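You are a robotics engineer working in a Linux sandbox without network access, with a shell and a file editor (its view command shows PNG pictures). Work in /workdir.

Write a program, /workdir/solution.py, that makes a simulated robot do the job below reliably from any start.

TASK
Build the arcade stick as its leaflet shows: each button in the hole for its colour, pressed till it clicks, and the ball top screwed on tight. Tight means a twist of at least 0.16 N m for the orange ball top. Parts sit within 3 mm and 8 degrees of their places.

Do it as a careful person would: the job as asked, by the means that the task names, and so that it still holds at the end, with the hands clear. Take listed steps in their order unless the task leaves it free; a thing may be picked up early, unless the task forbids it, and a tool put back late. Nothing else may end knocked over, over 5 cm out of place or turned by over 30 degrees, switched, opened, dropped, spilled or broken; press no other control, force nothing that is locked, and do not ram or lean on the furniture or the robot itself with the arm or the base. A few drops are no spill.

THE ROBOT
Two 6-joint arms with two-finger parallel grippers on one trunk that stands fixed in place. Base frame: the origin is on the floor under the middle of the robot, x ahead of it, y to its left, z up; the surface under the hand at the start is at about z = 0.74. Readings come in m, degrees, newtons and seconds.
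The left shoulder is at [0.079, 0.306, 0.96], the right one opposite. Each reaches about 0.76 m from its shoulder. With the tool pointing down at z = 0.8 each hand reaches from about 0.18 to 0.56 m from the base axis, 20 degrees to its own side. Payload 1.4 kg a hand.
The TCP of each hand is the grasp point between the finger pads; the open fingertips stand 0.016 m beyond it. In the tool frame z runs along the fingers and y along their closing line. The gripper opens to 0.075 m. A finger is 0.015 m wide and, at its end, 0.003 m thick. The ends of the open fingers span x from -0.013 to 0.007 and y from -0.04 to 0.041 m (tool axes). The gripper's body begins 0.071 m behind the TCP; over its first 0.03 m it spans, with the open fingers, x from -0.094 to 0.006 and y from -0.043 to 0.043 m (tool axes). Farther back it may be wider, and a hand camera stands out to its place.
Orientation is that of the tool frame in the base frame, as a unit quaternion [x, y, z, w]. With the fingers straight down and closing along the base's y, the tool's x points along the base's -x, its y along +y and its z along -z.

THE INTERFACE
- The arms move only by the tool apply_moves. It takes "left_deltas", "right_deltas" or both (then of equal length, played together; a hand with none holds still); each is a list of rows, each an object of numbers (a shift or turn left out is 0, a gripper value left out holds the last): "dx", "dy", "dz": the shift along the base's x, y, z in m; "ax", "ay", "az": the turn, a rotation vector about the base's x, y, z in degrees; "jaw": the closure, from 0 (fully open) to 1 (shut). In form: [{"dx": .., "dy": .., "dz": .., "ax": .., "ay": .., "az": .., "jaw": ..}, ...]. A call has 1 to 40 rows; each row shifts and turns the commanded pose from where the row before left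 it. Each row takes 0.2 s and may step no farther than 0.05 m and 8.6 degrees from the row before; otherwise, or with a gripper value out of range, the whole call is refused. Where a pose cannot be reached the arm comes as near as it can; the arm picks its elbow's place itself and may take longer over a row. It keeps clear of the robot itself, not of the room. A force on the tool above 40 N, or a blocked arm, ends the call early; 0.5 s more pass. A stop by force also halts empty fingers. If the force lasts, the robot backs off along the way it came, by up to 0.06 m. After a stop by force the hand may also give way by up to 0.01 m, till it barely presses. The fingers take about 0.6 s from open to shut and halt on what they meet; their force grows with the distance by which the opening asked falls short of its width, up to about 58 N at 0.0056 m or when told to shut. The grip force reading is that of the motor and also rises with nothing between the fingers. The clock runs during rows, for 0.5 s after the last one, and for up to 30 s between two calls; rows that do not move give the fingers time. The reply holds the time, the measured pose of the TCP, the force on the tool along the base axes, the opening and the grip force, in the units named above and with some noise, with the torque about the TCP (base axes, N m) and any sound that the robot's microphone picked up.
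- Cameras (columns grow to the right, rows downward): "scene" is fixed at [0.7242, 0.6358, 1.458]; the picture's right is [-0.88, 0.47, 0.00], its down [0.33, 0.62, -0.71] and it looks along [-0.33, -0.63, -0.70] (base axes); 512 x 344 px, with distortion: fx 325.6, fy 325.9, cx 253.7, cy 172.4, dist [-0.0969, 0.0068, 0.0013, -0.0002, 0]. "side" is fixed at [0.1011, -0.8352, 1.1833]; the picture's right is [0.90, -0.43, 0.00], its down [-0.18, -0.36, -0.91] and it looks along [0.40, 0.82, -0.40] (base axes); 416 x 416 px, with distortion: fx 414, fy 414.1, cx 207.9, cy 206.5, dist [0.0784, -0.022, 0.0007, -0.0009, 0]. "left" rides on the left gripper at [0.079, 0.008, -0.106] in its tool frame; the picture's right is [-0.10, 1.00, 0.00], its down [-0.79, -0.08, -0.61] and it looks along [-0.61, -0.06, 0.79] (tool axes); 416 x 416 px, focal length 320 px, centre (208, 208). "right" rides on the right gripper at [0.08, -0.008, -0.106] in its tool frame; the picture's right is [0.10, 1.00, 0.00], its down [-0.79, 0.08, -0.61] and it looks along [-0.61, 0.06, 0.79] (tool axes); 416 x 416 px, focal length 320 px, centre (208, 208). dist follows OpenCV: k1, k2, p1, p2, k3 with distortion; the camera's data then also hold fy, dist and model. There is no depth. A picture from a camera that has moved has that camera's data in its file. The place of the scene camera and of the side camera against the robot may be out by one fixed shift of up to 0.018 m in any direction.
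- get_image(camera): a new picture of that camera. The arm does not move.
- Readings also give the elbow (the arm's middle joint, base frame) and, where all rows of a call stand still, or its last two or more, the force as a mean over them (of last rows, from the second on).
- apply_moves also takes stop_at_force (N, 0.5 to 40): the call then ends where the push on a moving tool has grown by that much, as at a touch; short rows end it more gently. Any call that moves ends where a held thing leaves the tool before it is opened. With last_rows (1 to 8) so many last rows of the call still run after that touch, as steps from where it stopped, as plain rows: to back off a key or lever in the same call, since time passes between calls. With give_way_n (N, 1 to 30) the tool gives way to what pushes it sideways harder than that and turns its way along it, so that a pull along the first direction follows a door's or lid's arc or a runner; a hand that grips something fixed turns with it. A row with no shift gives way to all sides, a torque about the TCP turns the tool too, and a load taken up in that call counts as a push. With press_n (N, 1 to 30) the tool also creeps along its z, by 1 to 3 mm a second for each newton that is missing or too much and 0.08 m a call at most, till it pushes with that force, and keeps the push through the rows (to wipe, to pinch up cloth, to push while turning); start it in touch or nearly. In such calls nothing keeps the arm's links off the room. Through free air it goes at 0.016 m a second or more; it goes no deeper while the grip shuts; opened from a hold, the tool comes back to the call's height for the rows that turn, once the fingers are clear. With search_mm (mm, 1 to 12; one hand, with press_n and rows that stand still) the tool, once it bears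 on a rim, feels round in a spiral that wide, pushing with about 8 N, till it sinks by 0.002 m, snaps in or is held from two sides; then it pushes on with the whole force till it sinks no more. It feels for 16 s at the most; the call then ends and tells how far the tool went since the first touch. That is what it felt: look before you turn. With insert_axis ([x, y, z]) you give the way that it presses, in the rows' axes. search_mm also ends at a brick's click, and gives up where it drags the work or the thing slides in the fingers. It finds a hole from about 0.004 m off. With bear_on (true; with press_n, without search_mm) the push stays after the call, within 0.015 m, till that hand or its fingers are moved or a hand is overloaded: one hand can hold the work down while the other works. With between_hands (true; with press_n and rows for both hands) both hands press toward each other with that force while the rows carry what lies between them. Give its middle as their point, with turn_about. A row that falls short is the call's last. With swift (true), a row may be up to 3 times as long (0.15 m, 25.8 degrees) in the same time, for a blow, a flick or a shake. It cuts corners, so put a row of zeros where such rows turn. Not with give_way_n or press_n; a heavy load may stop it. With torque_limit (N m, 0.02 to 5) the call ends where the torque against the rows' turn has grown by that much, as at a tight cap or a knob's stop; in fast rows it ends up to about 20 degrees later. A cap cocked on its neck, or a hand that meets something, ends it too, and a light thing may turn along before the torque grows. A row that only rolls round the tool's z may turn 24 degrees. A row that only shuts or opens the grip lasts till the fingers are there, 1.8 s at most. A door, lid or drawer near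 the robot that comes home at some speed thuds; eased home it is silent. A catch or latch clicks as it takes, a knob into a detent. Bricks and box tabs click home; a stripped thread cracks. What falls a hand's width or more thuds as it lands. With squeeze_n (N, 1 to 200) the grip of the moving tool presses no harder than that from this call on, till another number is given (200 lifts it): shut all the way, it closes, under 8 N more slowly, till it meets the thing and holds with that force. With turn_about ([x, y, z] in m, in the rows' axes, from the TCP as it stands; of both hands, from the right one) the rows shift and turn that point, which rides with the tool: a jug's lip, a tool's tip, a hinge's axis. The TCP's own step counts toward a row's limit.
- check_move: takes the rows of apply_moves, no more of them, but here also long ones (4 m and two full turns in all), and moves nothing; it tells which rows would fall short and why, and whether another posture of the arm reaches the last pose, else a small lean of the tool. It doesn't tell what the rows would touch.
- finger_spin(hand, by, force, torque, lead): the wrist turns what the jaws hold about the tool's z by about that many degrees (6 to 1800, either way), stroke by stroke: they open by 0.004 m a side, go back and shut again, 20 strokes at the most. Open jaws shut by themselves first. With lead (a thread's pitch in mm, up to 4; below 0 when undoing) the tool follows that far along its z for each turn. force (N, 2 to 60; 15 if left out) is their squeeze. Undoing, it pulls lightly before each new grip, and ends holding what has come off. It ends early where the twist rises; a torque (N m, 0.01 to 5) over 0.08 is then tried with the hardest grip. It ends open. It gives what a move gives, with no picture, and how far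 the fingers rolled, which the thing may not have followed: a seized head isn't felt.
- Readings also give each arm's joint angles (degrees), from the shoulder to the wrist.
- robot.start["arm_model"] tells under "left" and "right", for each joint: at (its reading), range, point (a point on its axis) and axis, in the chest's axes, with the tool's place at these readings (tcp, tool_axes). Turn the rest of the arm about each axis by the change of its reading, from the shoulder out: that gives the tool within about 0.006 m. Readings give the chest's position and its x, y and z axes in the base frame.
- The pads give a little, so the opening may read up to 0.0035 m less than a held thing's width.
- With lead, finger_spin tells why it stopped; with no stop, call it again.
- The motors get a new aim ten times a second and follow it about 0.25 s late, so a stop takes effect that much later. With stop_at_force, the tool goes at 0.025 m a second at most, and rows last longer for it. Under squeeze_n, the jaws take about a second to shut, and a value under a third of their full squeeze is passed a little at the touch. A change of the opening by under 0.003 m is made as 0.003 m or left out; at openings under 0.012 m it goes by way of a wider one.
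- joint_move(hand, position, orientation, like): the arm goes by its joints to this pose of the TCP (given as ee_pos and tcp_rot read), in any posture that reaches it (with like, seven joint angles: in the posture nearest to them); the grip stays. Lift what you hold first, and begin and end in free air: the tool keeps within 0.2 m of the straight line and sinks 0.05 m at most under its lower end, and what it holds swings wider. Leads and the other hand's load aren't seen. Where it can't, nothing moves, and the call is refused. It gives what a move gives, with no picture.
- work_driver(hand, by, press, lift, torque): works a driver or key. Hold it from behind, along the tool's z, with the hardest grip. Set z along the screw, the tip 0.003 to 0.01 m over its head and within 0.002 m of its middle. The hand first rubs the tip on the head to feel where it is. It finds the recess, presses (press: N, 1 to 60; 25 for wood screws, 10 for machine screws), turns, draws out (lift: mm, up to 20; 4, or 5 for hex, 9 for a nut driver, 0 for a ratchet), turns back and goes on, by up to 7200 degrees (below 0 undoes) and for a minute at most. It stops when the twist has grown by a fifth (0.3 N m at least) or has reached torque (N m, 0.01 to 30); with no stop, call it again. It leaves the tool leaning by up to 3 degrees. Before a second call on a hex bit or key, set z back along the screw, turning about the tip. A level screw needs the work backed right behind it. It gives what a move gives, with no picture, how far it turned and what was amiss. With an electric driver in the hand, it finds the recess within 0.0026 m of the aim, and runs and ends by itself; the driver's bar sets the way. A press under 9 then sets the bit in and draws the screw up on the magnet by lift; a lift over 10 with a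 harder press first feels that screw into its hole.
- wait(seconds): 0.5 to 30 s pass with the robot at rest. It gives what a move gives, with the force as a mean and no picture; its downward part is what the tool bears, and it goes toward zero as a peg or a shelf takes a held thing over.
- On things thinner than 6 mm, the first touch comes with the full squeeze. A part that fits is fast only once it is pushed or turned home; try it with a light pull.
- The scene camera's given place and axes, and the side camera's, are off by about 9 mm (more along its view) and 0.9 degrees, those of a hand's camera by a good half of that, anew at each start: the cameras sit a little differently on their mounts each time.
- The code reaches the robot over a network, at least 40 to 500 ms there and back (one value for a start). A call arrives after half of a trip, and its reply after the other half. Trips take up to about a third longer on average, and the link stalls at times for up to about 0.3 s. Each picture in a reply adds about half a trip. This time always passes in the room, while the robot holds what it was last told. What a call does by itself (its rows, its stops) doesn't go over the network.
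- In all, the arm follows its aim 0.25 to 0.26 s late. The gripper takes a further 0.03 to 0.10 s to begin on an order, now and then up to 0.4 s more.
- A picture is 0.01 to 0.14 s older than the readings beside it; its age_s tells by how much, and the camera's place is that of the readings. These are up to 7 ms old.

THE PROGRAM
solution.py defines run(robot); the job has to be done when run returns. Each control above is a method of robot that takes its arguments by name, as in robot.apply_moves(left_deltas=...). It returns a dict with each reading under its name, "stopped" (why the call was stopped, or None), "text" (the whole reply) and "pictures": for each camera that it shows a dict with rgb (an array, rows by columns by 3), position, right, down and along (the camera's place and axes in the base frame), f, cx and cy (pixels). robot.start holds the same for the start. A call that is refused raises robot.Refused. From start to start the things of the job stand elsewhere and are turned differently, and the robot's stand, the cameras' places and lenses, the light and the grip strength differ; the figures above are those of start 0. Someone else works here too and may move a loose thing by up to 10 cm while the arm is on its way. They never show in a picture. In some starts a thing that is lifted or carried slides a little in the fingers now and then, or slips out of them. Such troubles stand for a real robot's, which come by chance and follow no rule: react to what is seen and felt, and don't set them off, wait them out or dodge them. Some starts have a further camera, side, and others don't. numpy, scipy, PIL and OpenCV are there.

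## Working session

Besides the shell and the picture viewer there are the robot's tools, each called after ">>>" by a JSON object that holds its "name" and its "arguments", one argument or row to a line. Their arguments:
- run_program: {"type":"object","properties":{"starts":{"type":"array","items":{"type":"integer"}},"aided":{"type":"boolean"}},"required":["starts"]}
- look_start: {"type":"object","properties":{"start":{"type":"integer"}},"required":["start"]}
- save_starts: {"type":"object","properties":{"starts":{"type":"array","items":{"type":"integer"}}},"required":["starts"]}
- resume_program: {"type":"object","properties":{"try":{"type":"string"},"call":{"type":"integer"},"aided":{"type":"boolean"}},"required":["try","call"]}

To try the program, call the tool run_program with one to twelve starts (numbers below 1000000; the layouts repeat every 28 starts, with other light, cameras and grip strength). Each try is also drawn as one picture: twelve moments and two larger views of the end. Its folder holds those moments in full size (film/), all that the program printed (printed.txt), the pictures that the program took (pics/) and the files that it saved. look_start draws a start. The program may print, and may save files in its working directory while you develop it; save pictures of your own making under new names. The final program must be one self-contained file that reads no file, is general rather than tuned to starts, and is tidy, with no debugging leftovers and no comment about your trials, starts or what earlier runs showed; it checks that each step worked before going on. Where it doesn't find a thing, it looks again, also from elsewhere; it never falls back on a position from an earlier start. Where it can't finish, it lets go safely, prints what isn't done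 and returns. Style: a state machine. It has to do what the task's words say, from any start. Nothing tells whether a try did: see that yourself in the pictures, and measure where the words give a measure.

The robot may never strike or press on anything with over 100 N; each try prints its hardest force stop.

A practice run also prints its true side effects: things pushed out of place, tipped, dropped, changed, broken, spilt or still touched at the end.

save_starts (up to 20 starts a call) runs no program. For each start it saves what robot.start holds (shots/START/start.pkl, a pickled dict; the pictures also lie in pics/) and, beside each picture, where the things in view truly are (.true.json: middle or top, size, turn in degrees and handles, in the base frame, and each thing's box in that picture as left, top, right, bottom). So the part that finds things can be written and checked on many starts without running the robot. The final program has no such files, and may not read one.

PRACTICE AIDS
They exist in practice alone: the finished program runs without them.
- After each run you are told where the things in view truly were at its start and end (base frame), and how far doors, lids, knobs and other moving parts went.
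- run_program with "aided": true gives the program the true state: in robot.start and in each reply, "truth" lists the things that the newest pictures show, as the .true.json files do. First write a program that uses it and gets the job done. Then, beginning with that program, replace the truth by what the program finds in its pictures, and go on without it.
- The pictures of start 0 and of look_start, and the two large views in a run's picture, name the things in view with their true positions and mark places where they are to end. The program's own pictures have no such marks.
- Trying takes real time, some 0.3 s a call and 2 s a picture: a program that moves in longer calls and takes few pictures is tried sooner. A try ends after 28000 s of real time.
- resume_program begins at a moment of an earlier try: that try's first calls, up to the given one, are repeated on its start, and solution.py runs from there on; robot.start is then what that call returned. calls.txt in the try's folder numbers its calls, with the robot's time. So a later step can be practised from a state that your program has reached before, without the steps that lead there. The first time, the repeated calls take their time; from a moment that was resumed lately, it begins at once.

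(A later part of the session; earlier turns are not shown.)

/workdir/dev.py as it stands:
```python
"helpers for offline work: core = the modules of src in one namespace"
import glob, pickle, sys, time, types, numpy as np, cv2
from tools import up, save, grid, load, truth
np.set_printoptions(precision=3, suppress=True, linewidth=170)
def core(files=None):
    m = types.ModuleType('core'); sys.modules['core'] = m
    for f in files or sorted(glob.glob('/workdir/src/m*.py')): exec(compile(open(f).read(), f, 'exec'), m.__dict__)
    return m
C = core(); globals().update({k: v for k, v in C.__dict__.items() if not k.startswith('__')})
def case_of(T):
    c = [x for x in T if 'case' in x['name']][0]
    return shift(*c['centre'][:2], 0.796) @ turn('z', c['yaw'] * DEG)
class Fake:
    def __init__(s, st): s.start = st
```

```bash
cd /workdir && awk '$2>925 && $2<1330' runs/074_start313/calls.txt | awk '{printf "%s:%s:%s ", $1, int($2), substr($4,1,3)}' | fold -w 200; echo; grep -v colour runs/075_start313/trace.txt | sed -n '/=== shaft cover/,/=== ball/p' | cut -c1-170; grep -v colour runs/075_start314/trace.txt | sed -n '/=== palm rest/,$p' | cut -c1-170
```

```text
405:927:app 406:928:get 407:932:app 408:933:get 409:942:app 410:943:get 411:946:app 412:946:get 413:949:app 414:949:get 415:951:app 416:952:app 417:954:app 418:963:app 419:967:app 420:968:app 421:969:
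get 422:972:app 423:981:app 424:982:app 425:991:app 426:993:app 427:995:app 428:997:app 429:997:get 430:1001:app 431:1009:app 432:1011:app 433:1020:app 434:1021:app 435:1024:app 436:1025:app 437:1025:
get 438:1029:app 439:1038:app 440:1039:app 441:1048:app 442:1049:app 443:1051:app 444:1053:app 445:1054:app 446:1056:app 447:1056:get 448:1062:app 449:1062:get 450:1069:app 451:1069:get 452:1075:app 4
53:1076:get 454:1077:app 455:1078:app 456:1080:app 457:1089:app 458:1091:app 459:1098:app 460:1098:get 461:1099:get 462:1103:app 463:1103:get 464:1109:app 465:1110:get 466:1118:app 467:1119:get 468:11
25:app 469:1126:get 470:1132:app 471:1132:get 472:1138:app 473:1138:get 474:1146:app 475:1146:get 476:1157:app 477:1159:app 478:1159:get 479:1166:app 480:1166:get 481:1204:app 482:1204:get 483:1208:ap
p 484:1208:get 485:1211:app 486:1211:get 487:1213:app 488:1213:get 489:1214:app 490:1215:get 491:1216:app 492:1217:get 493:1218:app 494:1219:app 495:1221:app 496:1228:app 497:1228:get 498:1235:app 499
:1236:get 500:1239:app 501:1239:get 502:1242:app 503:1242:get 504:1244:app 505:1244:get 506:1246:app 507:1246:get 508:1247:app 509:1248:get 510:1249:app 511:1250:app 512:1252:app 513:1259:app 514:1259
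:get 515:1268:app 516:1268:get 517:1271:app 518:1272:get 519:1274:app 520:1275:get 521:1276:app 522:1276:get 523:1278:app 524:1278:get 525:1279:app 526:1281:app 527:1283:app 528:1291:app 529:1294:app 
530:1294:get 531:1297:app 532:1306:app 533:1309:app 534:1317:app 535:1320:app 536:1323:app 537:1325:app 538:1325:get 539:1329:app 
377-377 choose 0s  === shaft cover 
377-382 study 6s 0.30/1.8 0.13/3.1 0.51/1.4 0.27/0.6 0.39/1.9 0.28/1.9 
382-382 plan 2s  right cost 0.9 lean 10 direct
382-394 pick 10s 0.69/0.5 0.70/1.3 0.61/0.7 
394-403 bring 8s 0.47/1.2 0.47/0.5 0.47/0.5 
403-404 inspect 1s 0.65/1.0 0.65/1.6 
404-404 choose 0s  === dust washer 
404-410 study 9s 0.06/0.7 0.02/1.6 0.08/2.3 -0.04/1.7 0.09/1.7 -0.04/1.1 
410-410 plan 1s  left cost 6.4 lean 10 direct
410-421 pick 7s 0.93/0.9 0.91/1.4 0.93/0.8 0.93/1.0 
421-447 bring 66s 0.39/4.1 0.83/1.3 0.83/1.3 0.83/0.2 0.83/0.2 0.83/0.2 SETBACK the dust washer does not go in
447-448 recover 1s  
448-474 bring 63s 0.79/1.3 0.79/0.5 0.79/0.4 0.76/1.3 0.76/0.5 0.76/0.4 SETBACK the dust washer does not go in
474-475 recover 1s  
475-481 put_aside 5s 0.82/1.3 0.82/0.7 0.82/0.7 
481-485 reassess 5s  
485-485 choose 0s  === dust washer 
485-490 study 7s 0.03/0.7 0.09/0.7 0.03/1.2 0.11/2.0 -0.02/2.4 0.06/1.7 
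490-490 plan 1s  left cost 6.5 lean 20 direct
490-499 pick 6s 0.89/1.0 0.83/2.0 0.75/0.4 
499-507 bring 7s 0.64/2.5 0.64/0.9 0.64/0.9 
507-508 inspect 1s 0.76/0.7 0.77/1.6 
508-508 choose 0s  === ball top 
530-530 choose 0s  === palm rest 
530-537 study 6s 0.55/2.5 0.38/1.0 0.39/0.5 0.36/0.9 0.36/1.5 0.33/1.4 
537-537 plan 16s  left cost 15.1 lean 25 direct
537-546 pick 8s 0.82/0.7 0.61/0.5 0.68/0.4 
546-550 bring 7s 0.82/0.9 0.82/0.7 SETBACK need at least one array to concatenate
550-551 recover 1s  
551-554 bring 2s 0.84/1.0 0.84/0.7 SETBACK need at least one array to concatenate
554-555 recover 1s  
555-561 put_aside 8s 0.69/0.6 0.69/0.6 0.69/0.6 
561-565 reassess 4s  
565-565 choose 0s  === palm rest 
565-569 study 3s 0.46/1.4 0.65/1.1 0.48/1.8 0.61/0.8 0.44/1.5 0.56/0.7 
569-569 plan 0s  right cost 7.7 lean 0 direct
569-578 pick 7s 0.75/0.6 0.71/1.3 0.70/1.9 
578-588 bring 16s 0.82/0.7 0.83/0.5 0.83/0.5 
588-595 inspect 7s 0.76/0.4 0.63/2.7 0.51/0.1 0.50/2.1 0.40/1.0 0.44/2.8 
595-600 finish 3s  
```

```bash
cd /workdir && ls && wc -l src/m*.py && cat lg.py | head -120
```

```text
A0.pkl
A1.pkl
A2.pkl
W.pkl
col.pkl
dev.py
e1.py
e10.py
e11.py
e12.py
e13.py
e14.py
e15.py
e16.py
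e6.py
e7.py
e8.py
e9.py
ed.py
flip.py
g1.py
g2.py
g3.py
g4.py
g5.py
g6.py
g7.py
g8.py
gb.sh
lab.py
lb.sh
lg.py
lint.py
old
p1.py
p10.py
p11.py
p2.py
p3.py
p4.py
p5.py
p6.py
p7.py
p8.py
p9.py
pics
rows.pkl
rs.sh
runs
shots
solution.py
src
start0
sv.py
t1.py
t10.py
t100.py
t101.py
t102.py
t103.py
t104.py
t105.py
t106.pkl
t106.py
t107.pkl
t107.py
t108.py
t109.py
t11.py
t110.py
t111.py
t112.py
t113.py
t114.py
t115.pkl
t115.py
t116.py
t117.py
t118.pkl
t118.py
t119.py
t12.py
t120.py
t121.py
t122.py
t123.py
t124.py
t125.py
t126.py
t127.py
t128.py
t129.py
t13.py
t130.py
t131.py
t132.py
t133.py
t134.py
t135.py
t136.py
t137.py
t14.py
t140.py
t141.py
t142.py
t143.py
t144.py
t145.py
t146.py
t147.pkl
t147.py
t148.py
t149.py
t15.py
t150.py
t151.py
t152.py
t16.py
t17.py
t18.py
t19.py
t20.py
t21.py
t22.py
t23.py
t24.py
t25.py
t26.py
t27.py
t28.py
t29.py
t30.py
t31.py
t32.py
t33.py
t34.py
t35.py
t36.py
t37.py
t38.py
t39.py
t40.py
t41.py
t42.py
t43.py
t44.py
t45.py
t46.py
t47.py
t48.py
t49.py
t5.py
t50.py
t51.py
t52.py
t53.py
t54.py
t55.py
t56.py
t57.py
t58.py
t59.py
t6.py
t60.py
t61.py
t62.py
t63.py
t64.py
t65.py
t66.py
t67.py
t68.py
t69.py
t7.py
t70.pkl
t70.py
t70b.py
t70c.py
t71.pkl
t71.py
t72.pkl
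t72.py
t72b.py
t73.pkl
t73.py
t74.py
t75.py
t76.py
t77.py
t78.py
t79.py
t8.py
t80.py
t81.pkl
t81.py
t82.py
t83.pkl
t83.py
t84.pkl
t84.py
t85.pkl
t85.py
t86.py
t87.py
t88.py
t89.pkl
t89.py
t9.py
t90.py
t91.py
t92.py
t93.py
t94.py
t95.py
t96.py
t97.pkl
t97.py
t98.pkl
t98.py
t99.pkl
t99.py
tidy1.py
tools.py
tr.py
tt.py
v
wrap.py
   187 src/m0_head.py
   333 src/m1_arm.py
   345 src/m2_see.py
   269 src/m2b_parts.py
    75 src/m2c_search.py
   314 src/m3_plan.py
   101 src/m4_bench.py
   488 src/m4b_find.py
   359 src/m5_hand.py
   414 src/m6_builder.py
  2885 total
from dev import *
import json
SHARED = STEPS + [BIG_BUTTON, SMALL_BUTTON, COVER, WASHER, BALL, REST, BIG_BUTTON.head, SMALL_BUTTON.head, BOARD]
def rdir(run):
    run=str(run); return sorted(glob.glob('/workdir/runs/%s*'%run if '_' not in run else '/workdir/runs/'+run))[0]
def log(run):
    L=pickle.load(open(rdir(run)+'/log.pkl','rb')); off=int(open(rdir(run)+'/trace.txt').read().split('-')[0].split()[0] or 0)
    return L[:1]+[('none',{},{})]*off+L[1:]
def extra(r): return [l.split('; the commanded')[0] for l in r['text'].split('\n') if not l.startswith(('clock','left_','right_','chest')) and 'joints allow' not in l]
import functools,os
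@functools.cache
def picmap(run):
    F=sorted((f for f in glob.glob(rdir(run)+'/pics/*.png') if not os.path.basename(f).startswith('000')),key=lambda f:int(os.path.basename(f).split('_')[0]))
    N=[int(l.split()[0]) for l in open(rdir(run)+'/calls.txt') if 'get_image' in l]
    return dict(zip(N[::-1],F[::-1]))
def picture(run,i):
    f=picmap(run)[i]; return dict(json.load(open(f[:-3]+'json')),rgb=cv2.imread(f)[...,::-1].copy())
def pics(run,idx,k=1,crop=None,cols=4,name='v/a.png',gamma=0.7):
    ims=[]
    for i in idx:
        im=picture(run,i)['rgb']
        if crop: im=im[crop[1]:crop[3],crop[0]:crop[2]]
        im=(255*(up(im,k)/255.).clip(0,1)**gamma).astype(np.uint8); cv2.putText(im,str(i),(4,16),0,0.6,(255,255,0),2); ims.append(im)
    save(name,grid(ims,cols))
class FakeArm:
    def __init__(s,m): s.m=m
    def mount(s): return s.m
def fits(run,a=0,b=10**6):
    F=[d for d in pickle.load(open(rdir(run)+'/fits.pkl','rb')) if a<=d['i']<=b]; P={}
    for d in F:
        P.setdefault(d['i'],None); P[d['i']]=P[d['i']] or picture(run,d['i'])
        v=View(P[d['i']]); v.pose=d['pose']; v.opening=d['opening']; v.arm=FakeArm(invert(d['tool'])@d['pose'])
        v.hide((carry(d['tool'],p) for p in hand_pieces(v.opening)),1); d['view']=v; d['shape']=SHARED[d['shape']]
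    return F
def draw(v,shape,pose,size=300,txt='',half=None,dots=True):
    P=v.project(carry(pose,shape.hull())).clip(0,415); c=(P.min(0)+P.max(0))/2; half=half or max((P.max(0)-P.min(0)).max()*0.75,12); k=size/2/half
    M=np.array([[k,0,size/2-k*c[0]],[0,k,size/2-k*c[1]]]); im=cv2.warpAffine(v.rgb,M,(size,size),flags=cv2.INTER_CUBIC)
    im=(255*(im/max(np.percentile(im,98),1)).clip(0,1)**0.7).astype(np.uint8)
    if dots:
      for u in seen_edges(v,shape,pose)[1]: cv2.circle(im,tuple(np.rint((M@np.r_[u,1])*8).astype(int)),8,(255,0,255),-1,shift=3)
    im=np.ascontiguousarray(im[::-1,::-1]); cv2.putText(im,txt,(3,14),0,0.45,(0,255,255),1); return im
def showfits(F,size=220,cols=7,name='v/a.png',**k):
    save(name,grid([draw(d['view'],d['shape'],d['seen'],size,'%d %s s%.2f u%.1f'%(d['i'],d['state'][:4],d['score'],d['surprise']),**k) for d in F],cols))
import io
class Up(pickle.Unpickler):
    def persistent_load(s,k): return s.link if k=='link' else getattr(C,k) if isinstance(k,str) else SHARED[k]
def thaw(b,link): u=Up(io.BytesIO(b)); u.link=link; return u.load()
def snap0(run,call):
    "the builder at the last snapshot at or before the call"
    S=pickle.load(open(rdir(run)+'/snaps.pkl','rb')); L=log(run); link=Link(Fake(L[0][2]))
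    key=[k for k in S if k[0]!='terrain' and k[0]<=call][-1]
    for x in L[1:key[0]+1]: link.state.update(x[2])
    b=Builder.__new__(Builder); b.__dict__.update(thaw(S[key],link))
    if b.bench.terrain is not None: b.bench.terrain=thaw(S['terrain',b.bench.terrain],link); t=b.bench.terrain; t.bounds=np.r_[MAP_CORNER,TABLE]+np.outer([0,2*CELL],t.field.shape)
    if b.bench.rack is not None and b.bench.rack.ndim==1: b.bench.rack=shift(*b.bench.rack)
    for h in b.hands:
        h.arm.chain=Chain(L[0][2],h.arm.side); h.arm.__dict__.setdefault('gains',np.ones(3)); h.arm.__dict__.setdefault('picture_offset',np.zeros(3)); h.__dict__.setdefault('target',None); h.arm.__dict__.setdefault('picture_mount',h.arm.given_mount)
    b.L,b.run_name=L,run; return b
def snap(run,call):
    b=snap0(run,call); b.bench.__dict__.setdefault('firm', getattr(b.bench.terrain,'firm',False)); return b
def resnap(run,call):
    "a snapshot with the arms calibrated anew"
    S=pickle.load(open(rdir(run)+'/snaps.pkl','rb')); a=snap(run,min(k[0] for k in S if k[1]=='choose')); b=snap(run,call)
    for h,g in zip(a.hands,b.hands):
        h.arm.calibrate(a.bench.case,ROUGH_SPREAD*1e-3); g.arm.errors,g.arm.error_spread=h.arm.errors,h.arm.error_spread
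    return b
def view_at(b,i):
    side=b.L[i][1]['camera']
    for x in b.L[1:i]: b.link.state.update(x[2])
    v=View(picture(b.run_name,i),b.hands[SIDES.index(side)].arm); v.n=i; return v
if __name__=='__main__':
    cmd,run,a,b=sys.argv[1],sys.argv[2],int(sys.argv[3]),int(sys.argv[4])
    if cmd=='fits':
        F=fits(run,a,b); best={}
        for d in F:
            if d['i'] not in best or d['score']>best[d['i']]['score']: best[d['i']]=d
        showfits(F if len(F)<=14 else list(best.values())[:28])
    if cmd=='pics': pics(run,[i for i in range(a,b+1) if i in picmap(run)][:12])
    if cmd=='calls':
        L=log(run); off=int(sys.argv[5]) if len(sys.argv)>5 else 0
        for i in range(a,b+1):
            n,k,r=L[i-off]
            if n=='apply_moves':
                h='left' if 'left_deltas' in k else 'right'; rows=k[h+'_deltas']
                print(i,h[0],len(rows),'d',np.round([1e3*sum(x[c] for x in rows) for c in ('dx','dy','dz')],1),'jaw %.2f'%rows[0]['jaw'] if 'jaw' in rows[0] else '','p',np.round(np.array(r.get(h+'_ee_pos',0))*1e3,1),'F',r.get(h+'_wrist_force'),'Tz',r.get(h+'_ft_torque',[0]*3)[2],'w %.1f'%(1e3*r.get(h+'_gripper_width',0)),*extra(r))
            else: print(i,n,*extra(r)[:1]*(n!='get_image'))
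```

```bash
cd /workdir && cat src/m6_builder.py
```

```text
# ---------------------------------------------------------------------------------------------
# The state machine

ROUGH_SPREAD = np.array([20 * MM, 20 * MM, 0, 0, 0, 4 * DEG])    # of a first guess at the case
ROUGH_DOUBT = columns(*ROUGH_SPREAD)
MOST_SETBACKS = 12         # in one step
AWKWARD = 9                # the cost of a hold from which on it may pay to slide the case
MOST_SLIDES = 3            # in one step
MOST_SHIFT, MOST_SWING = 41 * MM, 18 * DEG      # of the case, from where it stood


def levelled(case):
    return shift(*case[:2, 3], TABLE + CASE_HEIGHT) @ turn('z', bearing(case[:3, 0]))


def most_typical(fits):
    """Of several fits to one part, the one that the others bear out best."""
    axes = np.array([carry(fit.pose, np.outer([0, 30 * MM], UP)).ravel() for fit in fits])
    return fits[(length(axes[:, None] - axes) @ [fit.score ** 2 for fit in fits]).argmin()]


class Builder:
    """Each state is a method that returns the next state."""

    def __init__(self, robot):
        self.link, self.bench = Link(robot), Bench()
        self.hands = [Hand(Arm(self.link, side), self.bench) for side in SIDES]
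        self.hand = self.hands[0]          # the one at work
        self.views, self.surveys = [], 0
        self.home = None                   # where the case stood before it was slid
        self.part = self.transfer = self.focus = None
        self.touched = False               # whether the step's part has been brought to its seat
        self.setbacks, self.insertions, self.slides = Counter(), Counter(), Counter()

    def run(self):
        state = self.look_around
        while state:
            state = self.attempt(state)

    def attempt(self, state):
        try:
            return state()
        except (Setback, self.link.robot.Refused, ValueError, cv2.error) as setback:
            print(f'Setback: {setback}.')
            self.setbacks[self.progress] += 1
            return self.recover if self.setbacks[self.progress] <= MOST_SETBACKS else self.finish

    @property
    def progress(self):
        return len(self.bench.fitted)

    @property
    def step(self):
        return self.bench.steps[0]

    @property
    def arms(self):
        """The arms, the one at work first."""
        return [hand.arm for hand in sorted(self.hands, key=lambda hand: hand is not self.hand)]

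    def use(self, arm):
        """Puts an arm to work, with the other out of its way."""
        for hand in self.hands:
            if hand.arm is not arm:
                hand.park()
        self.hand = next(hand for hand in self.hands if hand.arm is arm)
        return self.hand

    def hand_for(self, place):
        """The hand that is to look at a place."""
        return self.use(min(self.arms, key=lambda arm: length((place - arm.chain.base)[:2])
                            + 0.06 * (arm is not self.hand.arm)))

    # -- getting to know the scene

    def look_around(self):
        swing = (0, 12, -10)[self.surveys % 3]
        self.views = [view for arm in self.arms for view in self.use(arm).survey(swing)]
        self.surveys += 1
        return self.find_case

    def sees_case(self, pose):
        """Looks closely for the case near a pose, and notes it if the printed rings bear it out."""
        self.bench.case, steps = pose, []
        least_matched, least_share = 180 - 4 * self.progress, 0.7 - 0.012 * self.progress
        for view in self.hand_for(pose[:3, 3]).views_of(pose[:3, 3], 0.27, 4):
            fit = fit_case(view, Guess(pose, ROUGH_DOUBT))
            if fit and fit.matched > least_matched and fit.share > least_share:
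                moved = length(carry(fit.pose, RING_MIDDLES) - carry(pose, RING_MIDDLES)).max()
                if self.bench.terrain and moved < 2 * MM:
                    return True
                steps.append(step_between(pose, levelled(fit.pose)))
                self.views.append(view)
                if not view.arm.calibrated:
                    break
        if steps:
            self.bench.case = levelled(displaced(pose, np.median(steps, 0)))
        return bool(steps)

    def find_case(self):
        self.hand.park()
        fixed = [View(self.link.call('get_image', camera=name)['pictures'][name])
                 for name in ('scene', 'side') if name in self.link.robot.start['pictures']]
        if self.bench.case is not None and self.sees_case(self.bench.case):
            return self.calibrate
        if any(map(self.sees_case, case_candidates(fixed + self.views)[:5])):
            return self.calibrate
        self.bench.case = None
        raise Setback('the case is not to be seen')

    def calibrate(self):
        """Has each arm look at the case from many postures, and fits its errors to what it sees."""
        for arm in self.arms:
            rough, earlier = self.bench.case, [view for view in self.views if view.arm is arm]
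            close = list(self.use(arm).views_of(rough[:3, 3], 0.2, 3 if arm.calibrated else 7))
            self.views += close
            if arm.calibrated:
                continue
            spread = ROUGH_SPREAD * (1e-3 if any(other.calibrated for other in self.arms) else 1)
            arm.sightings, arm.finger_fit = [], fit_fingers(arm, close + earlier[::4])
            for view in close + earlier:
                view.relocate()
                doubt = ROUGH_DOUBT / (1 + len(arm.sightings)) ** 2
                sighting = sight_case(view, Guess(self.bench.case, doubt))
                if sighting:
                    arm.sightings.append(sighting)
                    self.bench.case = arm.calibrate(rough, spread)
            if not arm.calibrated:
                raise Setback(f'the {arm.side} arm cannot be calibrated')
            arm.gains = white_balance(close, self.bench)
        for view in self.views:
            view.relocate()
        return self.take_stock

    def take_stock(self):
        bench = self.bench
        bench.loose, bench.terrain = [], None
        find_parts(self.views, bench, bench.missing(), habit=0.1)
        bench.terrain = Terrain(self.views, bench)
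        if bench.rack is None:
            washers = (part.guess.pose for part in bench.loose if part.shape is WASHER)
            bench.rack = next(washers, None)
        return self.hunt

    def hunt(self):
        """While the next part is missing, has a close look at the places that have its colour."""
        bench, name = self.bench, self.step.name
        places = likely_places(self.views, bench, [name])[name] if name in bench.missing() else []
        for place, _ in places[:4]:
            if name in bench.missing():
                self.look_for(place, 0.16)
        return self.choose

    def look_for(self, place, nearest):
        """Looks for the missing parts round a place, from no nearer than that."""
        place = np.r_[place[:2], ground(self.bench, place[:2])]
        views = list(self.hand_for(place).views_of(place, nearest, 4))
        find_parts(views, self.bench, self.bench.missing(), habit=0.04)

    # -- fetching a part

    def choose(self):
        if not self.bench.steps:
            return self.finish
        seat = self.step.seat(self.bench.case)[:3, 3]
        parts = [part for part in self.bench.loose if part.name == self.step.name]
        if not parts:
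            self.focus = seat
            raise Setback(f'the {self.step.name} is not to be seen')
        self.part = min(parts, key=lambda part: length(part.place - seat))
        self.focus = self.part.place
        return self.plan if self.part.studied else self.study

    def study(self):
        """Looks at the part from several sides, to see just how it lies."""
        part, shape = self.part, self.part.shape
        nearest, yaw = 0.14 + shape.hull()[:, 0].max(), bearing(part.guess.pose[:3, 0])
        count = 4 if shape is BALL else 2
        views = list(self.hand_for(part.place).views_of(part.place, nearest, count))
        fit = examine(views, self.bench, part.name, part.place[:2], yaw, 0.04, part)
        if fit is None or fit.score < 0.35:
            self.bench.loose.remove(part)
            raise Setback(f'the {part.name} is not where it was seen')
        foot = -part.guess.pose[:3, 2]
        part.guess, part.studied = fit, True
        if shape is WASHER and on_rails(fit.pose):
            self.bench.rack = fit.pose = along_rails(views, fit.pose)
        if shape is REST and shows_underside(views, fit.pose):
            fit.pose = fit.pose @ shift(z=shape.height) @ turn('x', np.pi)
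        if shape is BALL:
            axis = -find_hole(views, self.bench, part.place, foot)
            turned = turn('z', bearing(axis)) @ turn('y', np.arctan2(length(axis[:2]), axis[2]))
            fit.pose = shape.resting(shift(*part.place) @ turned @ shift(*-shape.middle),
                                     ground(self.bench, part.place[:2]))
        return self.plan

    def plan(self):
        if self.slides[self.progress] < MOST_SLIDES and self.awkward_steps():
            self.slides[self.progress] += 1
            return self.make_room
        pose = self.part.guess.pose
        lies_true = {BALL: tilt_of(pose) < DEG, REST: on_table(pose)}.get(self.part.shape, True)
        self.transfer = self.transfer_of(self.part, lies_true)
        return self.pick if self.transfer.cost < np.inf else self.clear_way

    def transfer_of(self, part, direct):
        bench, pose = self.bench, part.guess.pose
        step = next(step for step in bench.steps if step.name == part.name)
        return plan_transfer(self.arms, step, pose, step.seat(bench.case, step.release),
                             lambda: spots_for(bench, part, lying=tilt_of(pose) > 45 * DEG),
                             bench.solids(part), direct)

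    def clear_way(self):
        """Sets about moving another part, if one lies too close to the one that is wanted."""
        for other in self.bench.loose:
            gap = min(solid.distance(carry(self.part.guess.pose, self.part.shape.hull())).min()
                      for solid in other.shape.solids(other.guess.pose))
            if other is not self.part and gap < 20 * MM:
                self.transfer = self.transfer_of(other, False)
                if self.transfer.spot is not None and self.transfer.cost < np.inf:
                    self.part = other
                    return self.pick
        self.bench.loose.remove(self.part)
        raise Setback(f'the {self.part.name} is out of reach')

    def awkwardness(self, step, bench):
        """The cost of the harder end of a step: taking its part, or holding it at its seat."""
        part = self.part if step is self.step else next(
            (part for part in bench.loose if part.name == step.name), None)
        poses = [step.seat(bench.case, step.release)] + ([part.guess.pose] if part else [])
        return max(min((holding_costs(arm, step.shape, pose, bench.solids(part))[0]
                        + grasp_costs(arm, step.shape)).min() for arm in self.arms)
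                   for pose in poses)

    def awkward_steps(self):
        """The steps for which the case had better stand elsewhere. It is best slid by its bare
        shaft, and never by the ball, so the steps after the cover are thought of in time."""
        steps = {COVER: self.bench.steps, REST: []}.get(self.step.shape, [self.step])
        return [step for step in steps if self.awkwardness(step, self.bench) > AWKWARD]

    def make_room(self):
        """Slides the case a little, if that brings a part or its seat within reach."""
        bench, steps = self.bench, self.awkward_steps()
        self.home = bench.case if self.home is None else self.home

        def cost(way):
            moved = bench.with_case(dragged(bench.case, way))
            step = step_between(self.home, moved.case)
            gap = min(moved.case_solid().distance(carry(part.guess.pose, part.shape.hull())).min()
                      for part in bench.loose)
            too_far = length(step[:3]) > MOST_SHIFT or length(step[3:]) > MOST_SWING
            if way.any() and (too_far or gap < 6 * MM):
                return np.inf
            return (sum(min(self.awkwardness(step, moved), 30) for step in steps)
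                    + length(way) / (20 * MM) + (2 + 6 * max(1 - gap / (20 * MM), 0)) * way.any())

        ways = np.vstack([np.zeros(3)] + [circle(far * MM, 0, 18) for far in (8, 18, 28, 38)])
        way = min(ways, key=cost)
        covered = self.step.shape in (WASHER, BALL)
        height, beyond = (38 * MM, 12 * MM) if covered else (24 * MM, 6 * MM)
        handle = carry(bench.case, np.r_[STICK, height][None])[0]
        touch = plan_touch(self.arms, handle, beyond, SHAFT_OPENING, bench.solids())
        if not way.any() or touch is None:
            self.slides[self.progress] = MOST_SLIDES
            return self.plan
        self.use(touch[0]).drag(touch[1], way)
        bench.case = dragged(bench.case, way)
        return self.plan if self.sees_case(bench.case) else self.look_around

    def pick(self):
        self.use(self.transfer.arm).take(self.part, self.transfer.take)
        return self.bring if self.transfer.spot is None else self.hand_over

    def hand_over(self):
        """Sets the part down where it can be taken in a better way."""
        tool = plan_delivery(self.hand.arm, self.hand.part, self.transfer.spot, self.bench.solids())
        if tool is None:
            return self.put_aside
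        self.hand.set_down(tool)
        return self.choose

    def put_aside(self):
        hand, bench = self.hand, self.bench
        for lying in (False, True):
            spots = spots_for(bench, hand.part, lying)
            tool = plan_delivery(hand.arm, hand.part, spots, bench.solids())
            if tool is not None:
                hand.set_down(tool)
                return self.reassess
        raise Setback(f'there is no place for the {hand.part.name}')

    # -- fitting it

    def bring(self):
        hand, step = self.hand, self.step
        seat = step.seat(self.bench.case, step.release)
        tool = plan_delivery(hand.arm, hand.part, seat, self.bench.solids(), step.care, MM / 2)
        if self.insertions[hand.part] >= 2 and step.shape is BALL:
            hand.try_other_foot()
        if tool is None or self.insertions[hand.part] >= 2:
            return self.put_aside
        self.insertions[hand.part] += 1
        self.focus, self.touched = seat[:3, 3], True
        hand.insert(step, tool)
        return self.inspect

    def seated(self, leeway, evidence=0.0):
        """Whether the views, on top of the evidence given, speak for the part being in its seat.
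        If it is seen askew there, it is noted as loose."""
        step, fits = self.step, []
        for view in itertools.chain([self.hand.look()], self.views_of_seat()):
            lead, askew = fit_at_seat(view, self.bench, step, leeway)
            evidence += lead
            if evidence > (0.25 if step.shape is REST else 0.08):
                break
            fits += filter(None, [askew])
        if evidence <= 0 and len(fits) > 1 and step.shape is not BALL:
            studied = step.shape is not REST
            self.bench.loose.append(Part(step.name, step.shape, most_typical(fits), studied))
        return evidence > 0

    def views_of_seat(self):
        place = self.step.seat(self.bench.case)[:3, 3]
        nearest, count = (0.22, 4) if self.step.shape is REST else (0.17, 3)
        yield from self.hand_for(place).views_of(place, nearest, count)

    def inspect(self):
        if not self.seated(self.step.leeway):
            raise Setback(f'the {self.step.name} is not in its seat')
        return self.secure

    def secure(self):
        ways = {BIG_BUTTON: self.press, SMALL_BUTTON: self.press, BALL: self.screw}
        return ways.get(self.step.shape, self.tick_off)

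    def press(self):
        step = self.step
        cap = step.seat(self.bench.case)[:3, 3] + (step.shape.height + MM) * UP
        touch = plan_touch(self.arms, cap, FINGERTIP, 0, self.bench.solids())
        if touch is None or not self.use(touch[0]).press(touch[1]):
            raise Setback(f'the {step.name} has not clicked')
        return self.tick_off

    def screw(self):
        step = self.step
        centre = step.seat(self.bench.case, (step.home + step.release) / 2)[:3, 3] + BALL.middle
        plan = plan_stroke(self.arms, centre, BALL_OPENING, self.bench.solids())
        if plan is None:
            raise Setback('no arm can turn the ball top')
        self.use(plan[0]).screw(plan[1])
        if not self.seated(0):
            raise Setback('the ball top is not down on the shaft')
        return self.tick_off

    def tick_off(self):
        print(f'Fitted: {self.step.name}.')
        self.bench.fitted.append(self.step)
        self.touched = False
        for hand in self.hands:
            hand.target, hand.arm.shunned = None, []
        return self.choose

    # -- when something has gone wrong

    def recover(self):
        """Gets the hand clear, and sees to it that the next try is made in another posture."""
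        hand = self.hand
        if hand.part and hand.has_lost():
            self.focus = hand.arm.pose[:3, 3]
        elif hand.target is not None:
            hand.arm.shunned.append(hand.target)
        hand.target = None
        hand.get_clear()
        if hand.part is None:
            return self.reassess
        return self.bring if hand.part.name == self.step.name else self.put_aside

    def reassess(self):
        bench = self.bench
        if bench.terrain is None or bench.case is None or not self.sees_case(bench.case):
            return self.look_around
        return self.search

    def search(self):
        """Looks for a missing part: in its seat, round the place of the trouble, all over. Every
        third time it looks all over in any case, lest it keep taking something else for it."""
        bench, step = self.bench, self.step
        if step.name not in bench.missing():
            return self.choose
        if self.touched and self.seated(step.leeway, -0.1):
            return self.secure
        if self.setbacks[self.progress] % 3 == 0:
            return self.look_around
        if step.name in bench.missing():
            self.look_for(self.focus, 0.28)
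        return self.look_around if step.name in bench.missing() else self.choose

    def finish(self):
        """Sets down what is held, gets the hands out of the way and tells what is not done."""
        for action in (self.put_aside, self.put_aside, self.hand.lay_down):
            self.attempt(self.hand.get_clear)
            if self.hand.part is None:
                break
            self.attempt(action)
        for hand in self.hands:
            self.attempt(hand.park)
        left = ', '.join(step.name for step in self.bench.steps)
        print(f'Not done: {left}.' if left else 'The arcade stick is built.')


def run(robot):
    Builder(robot).run()
```

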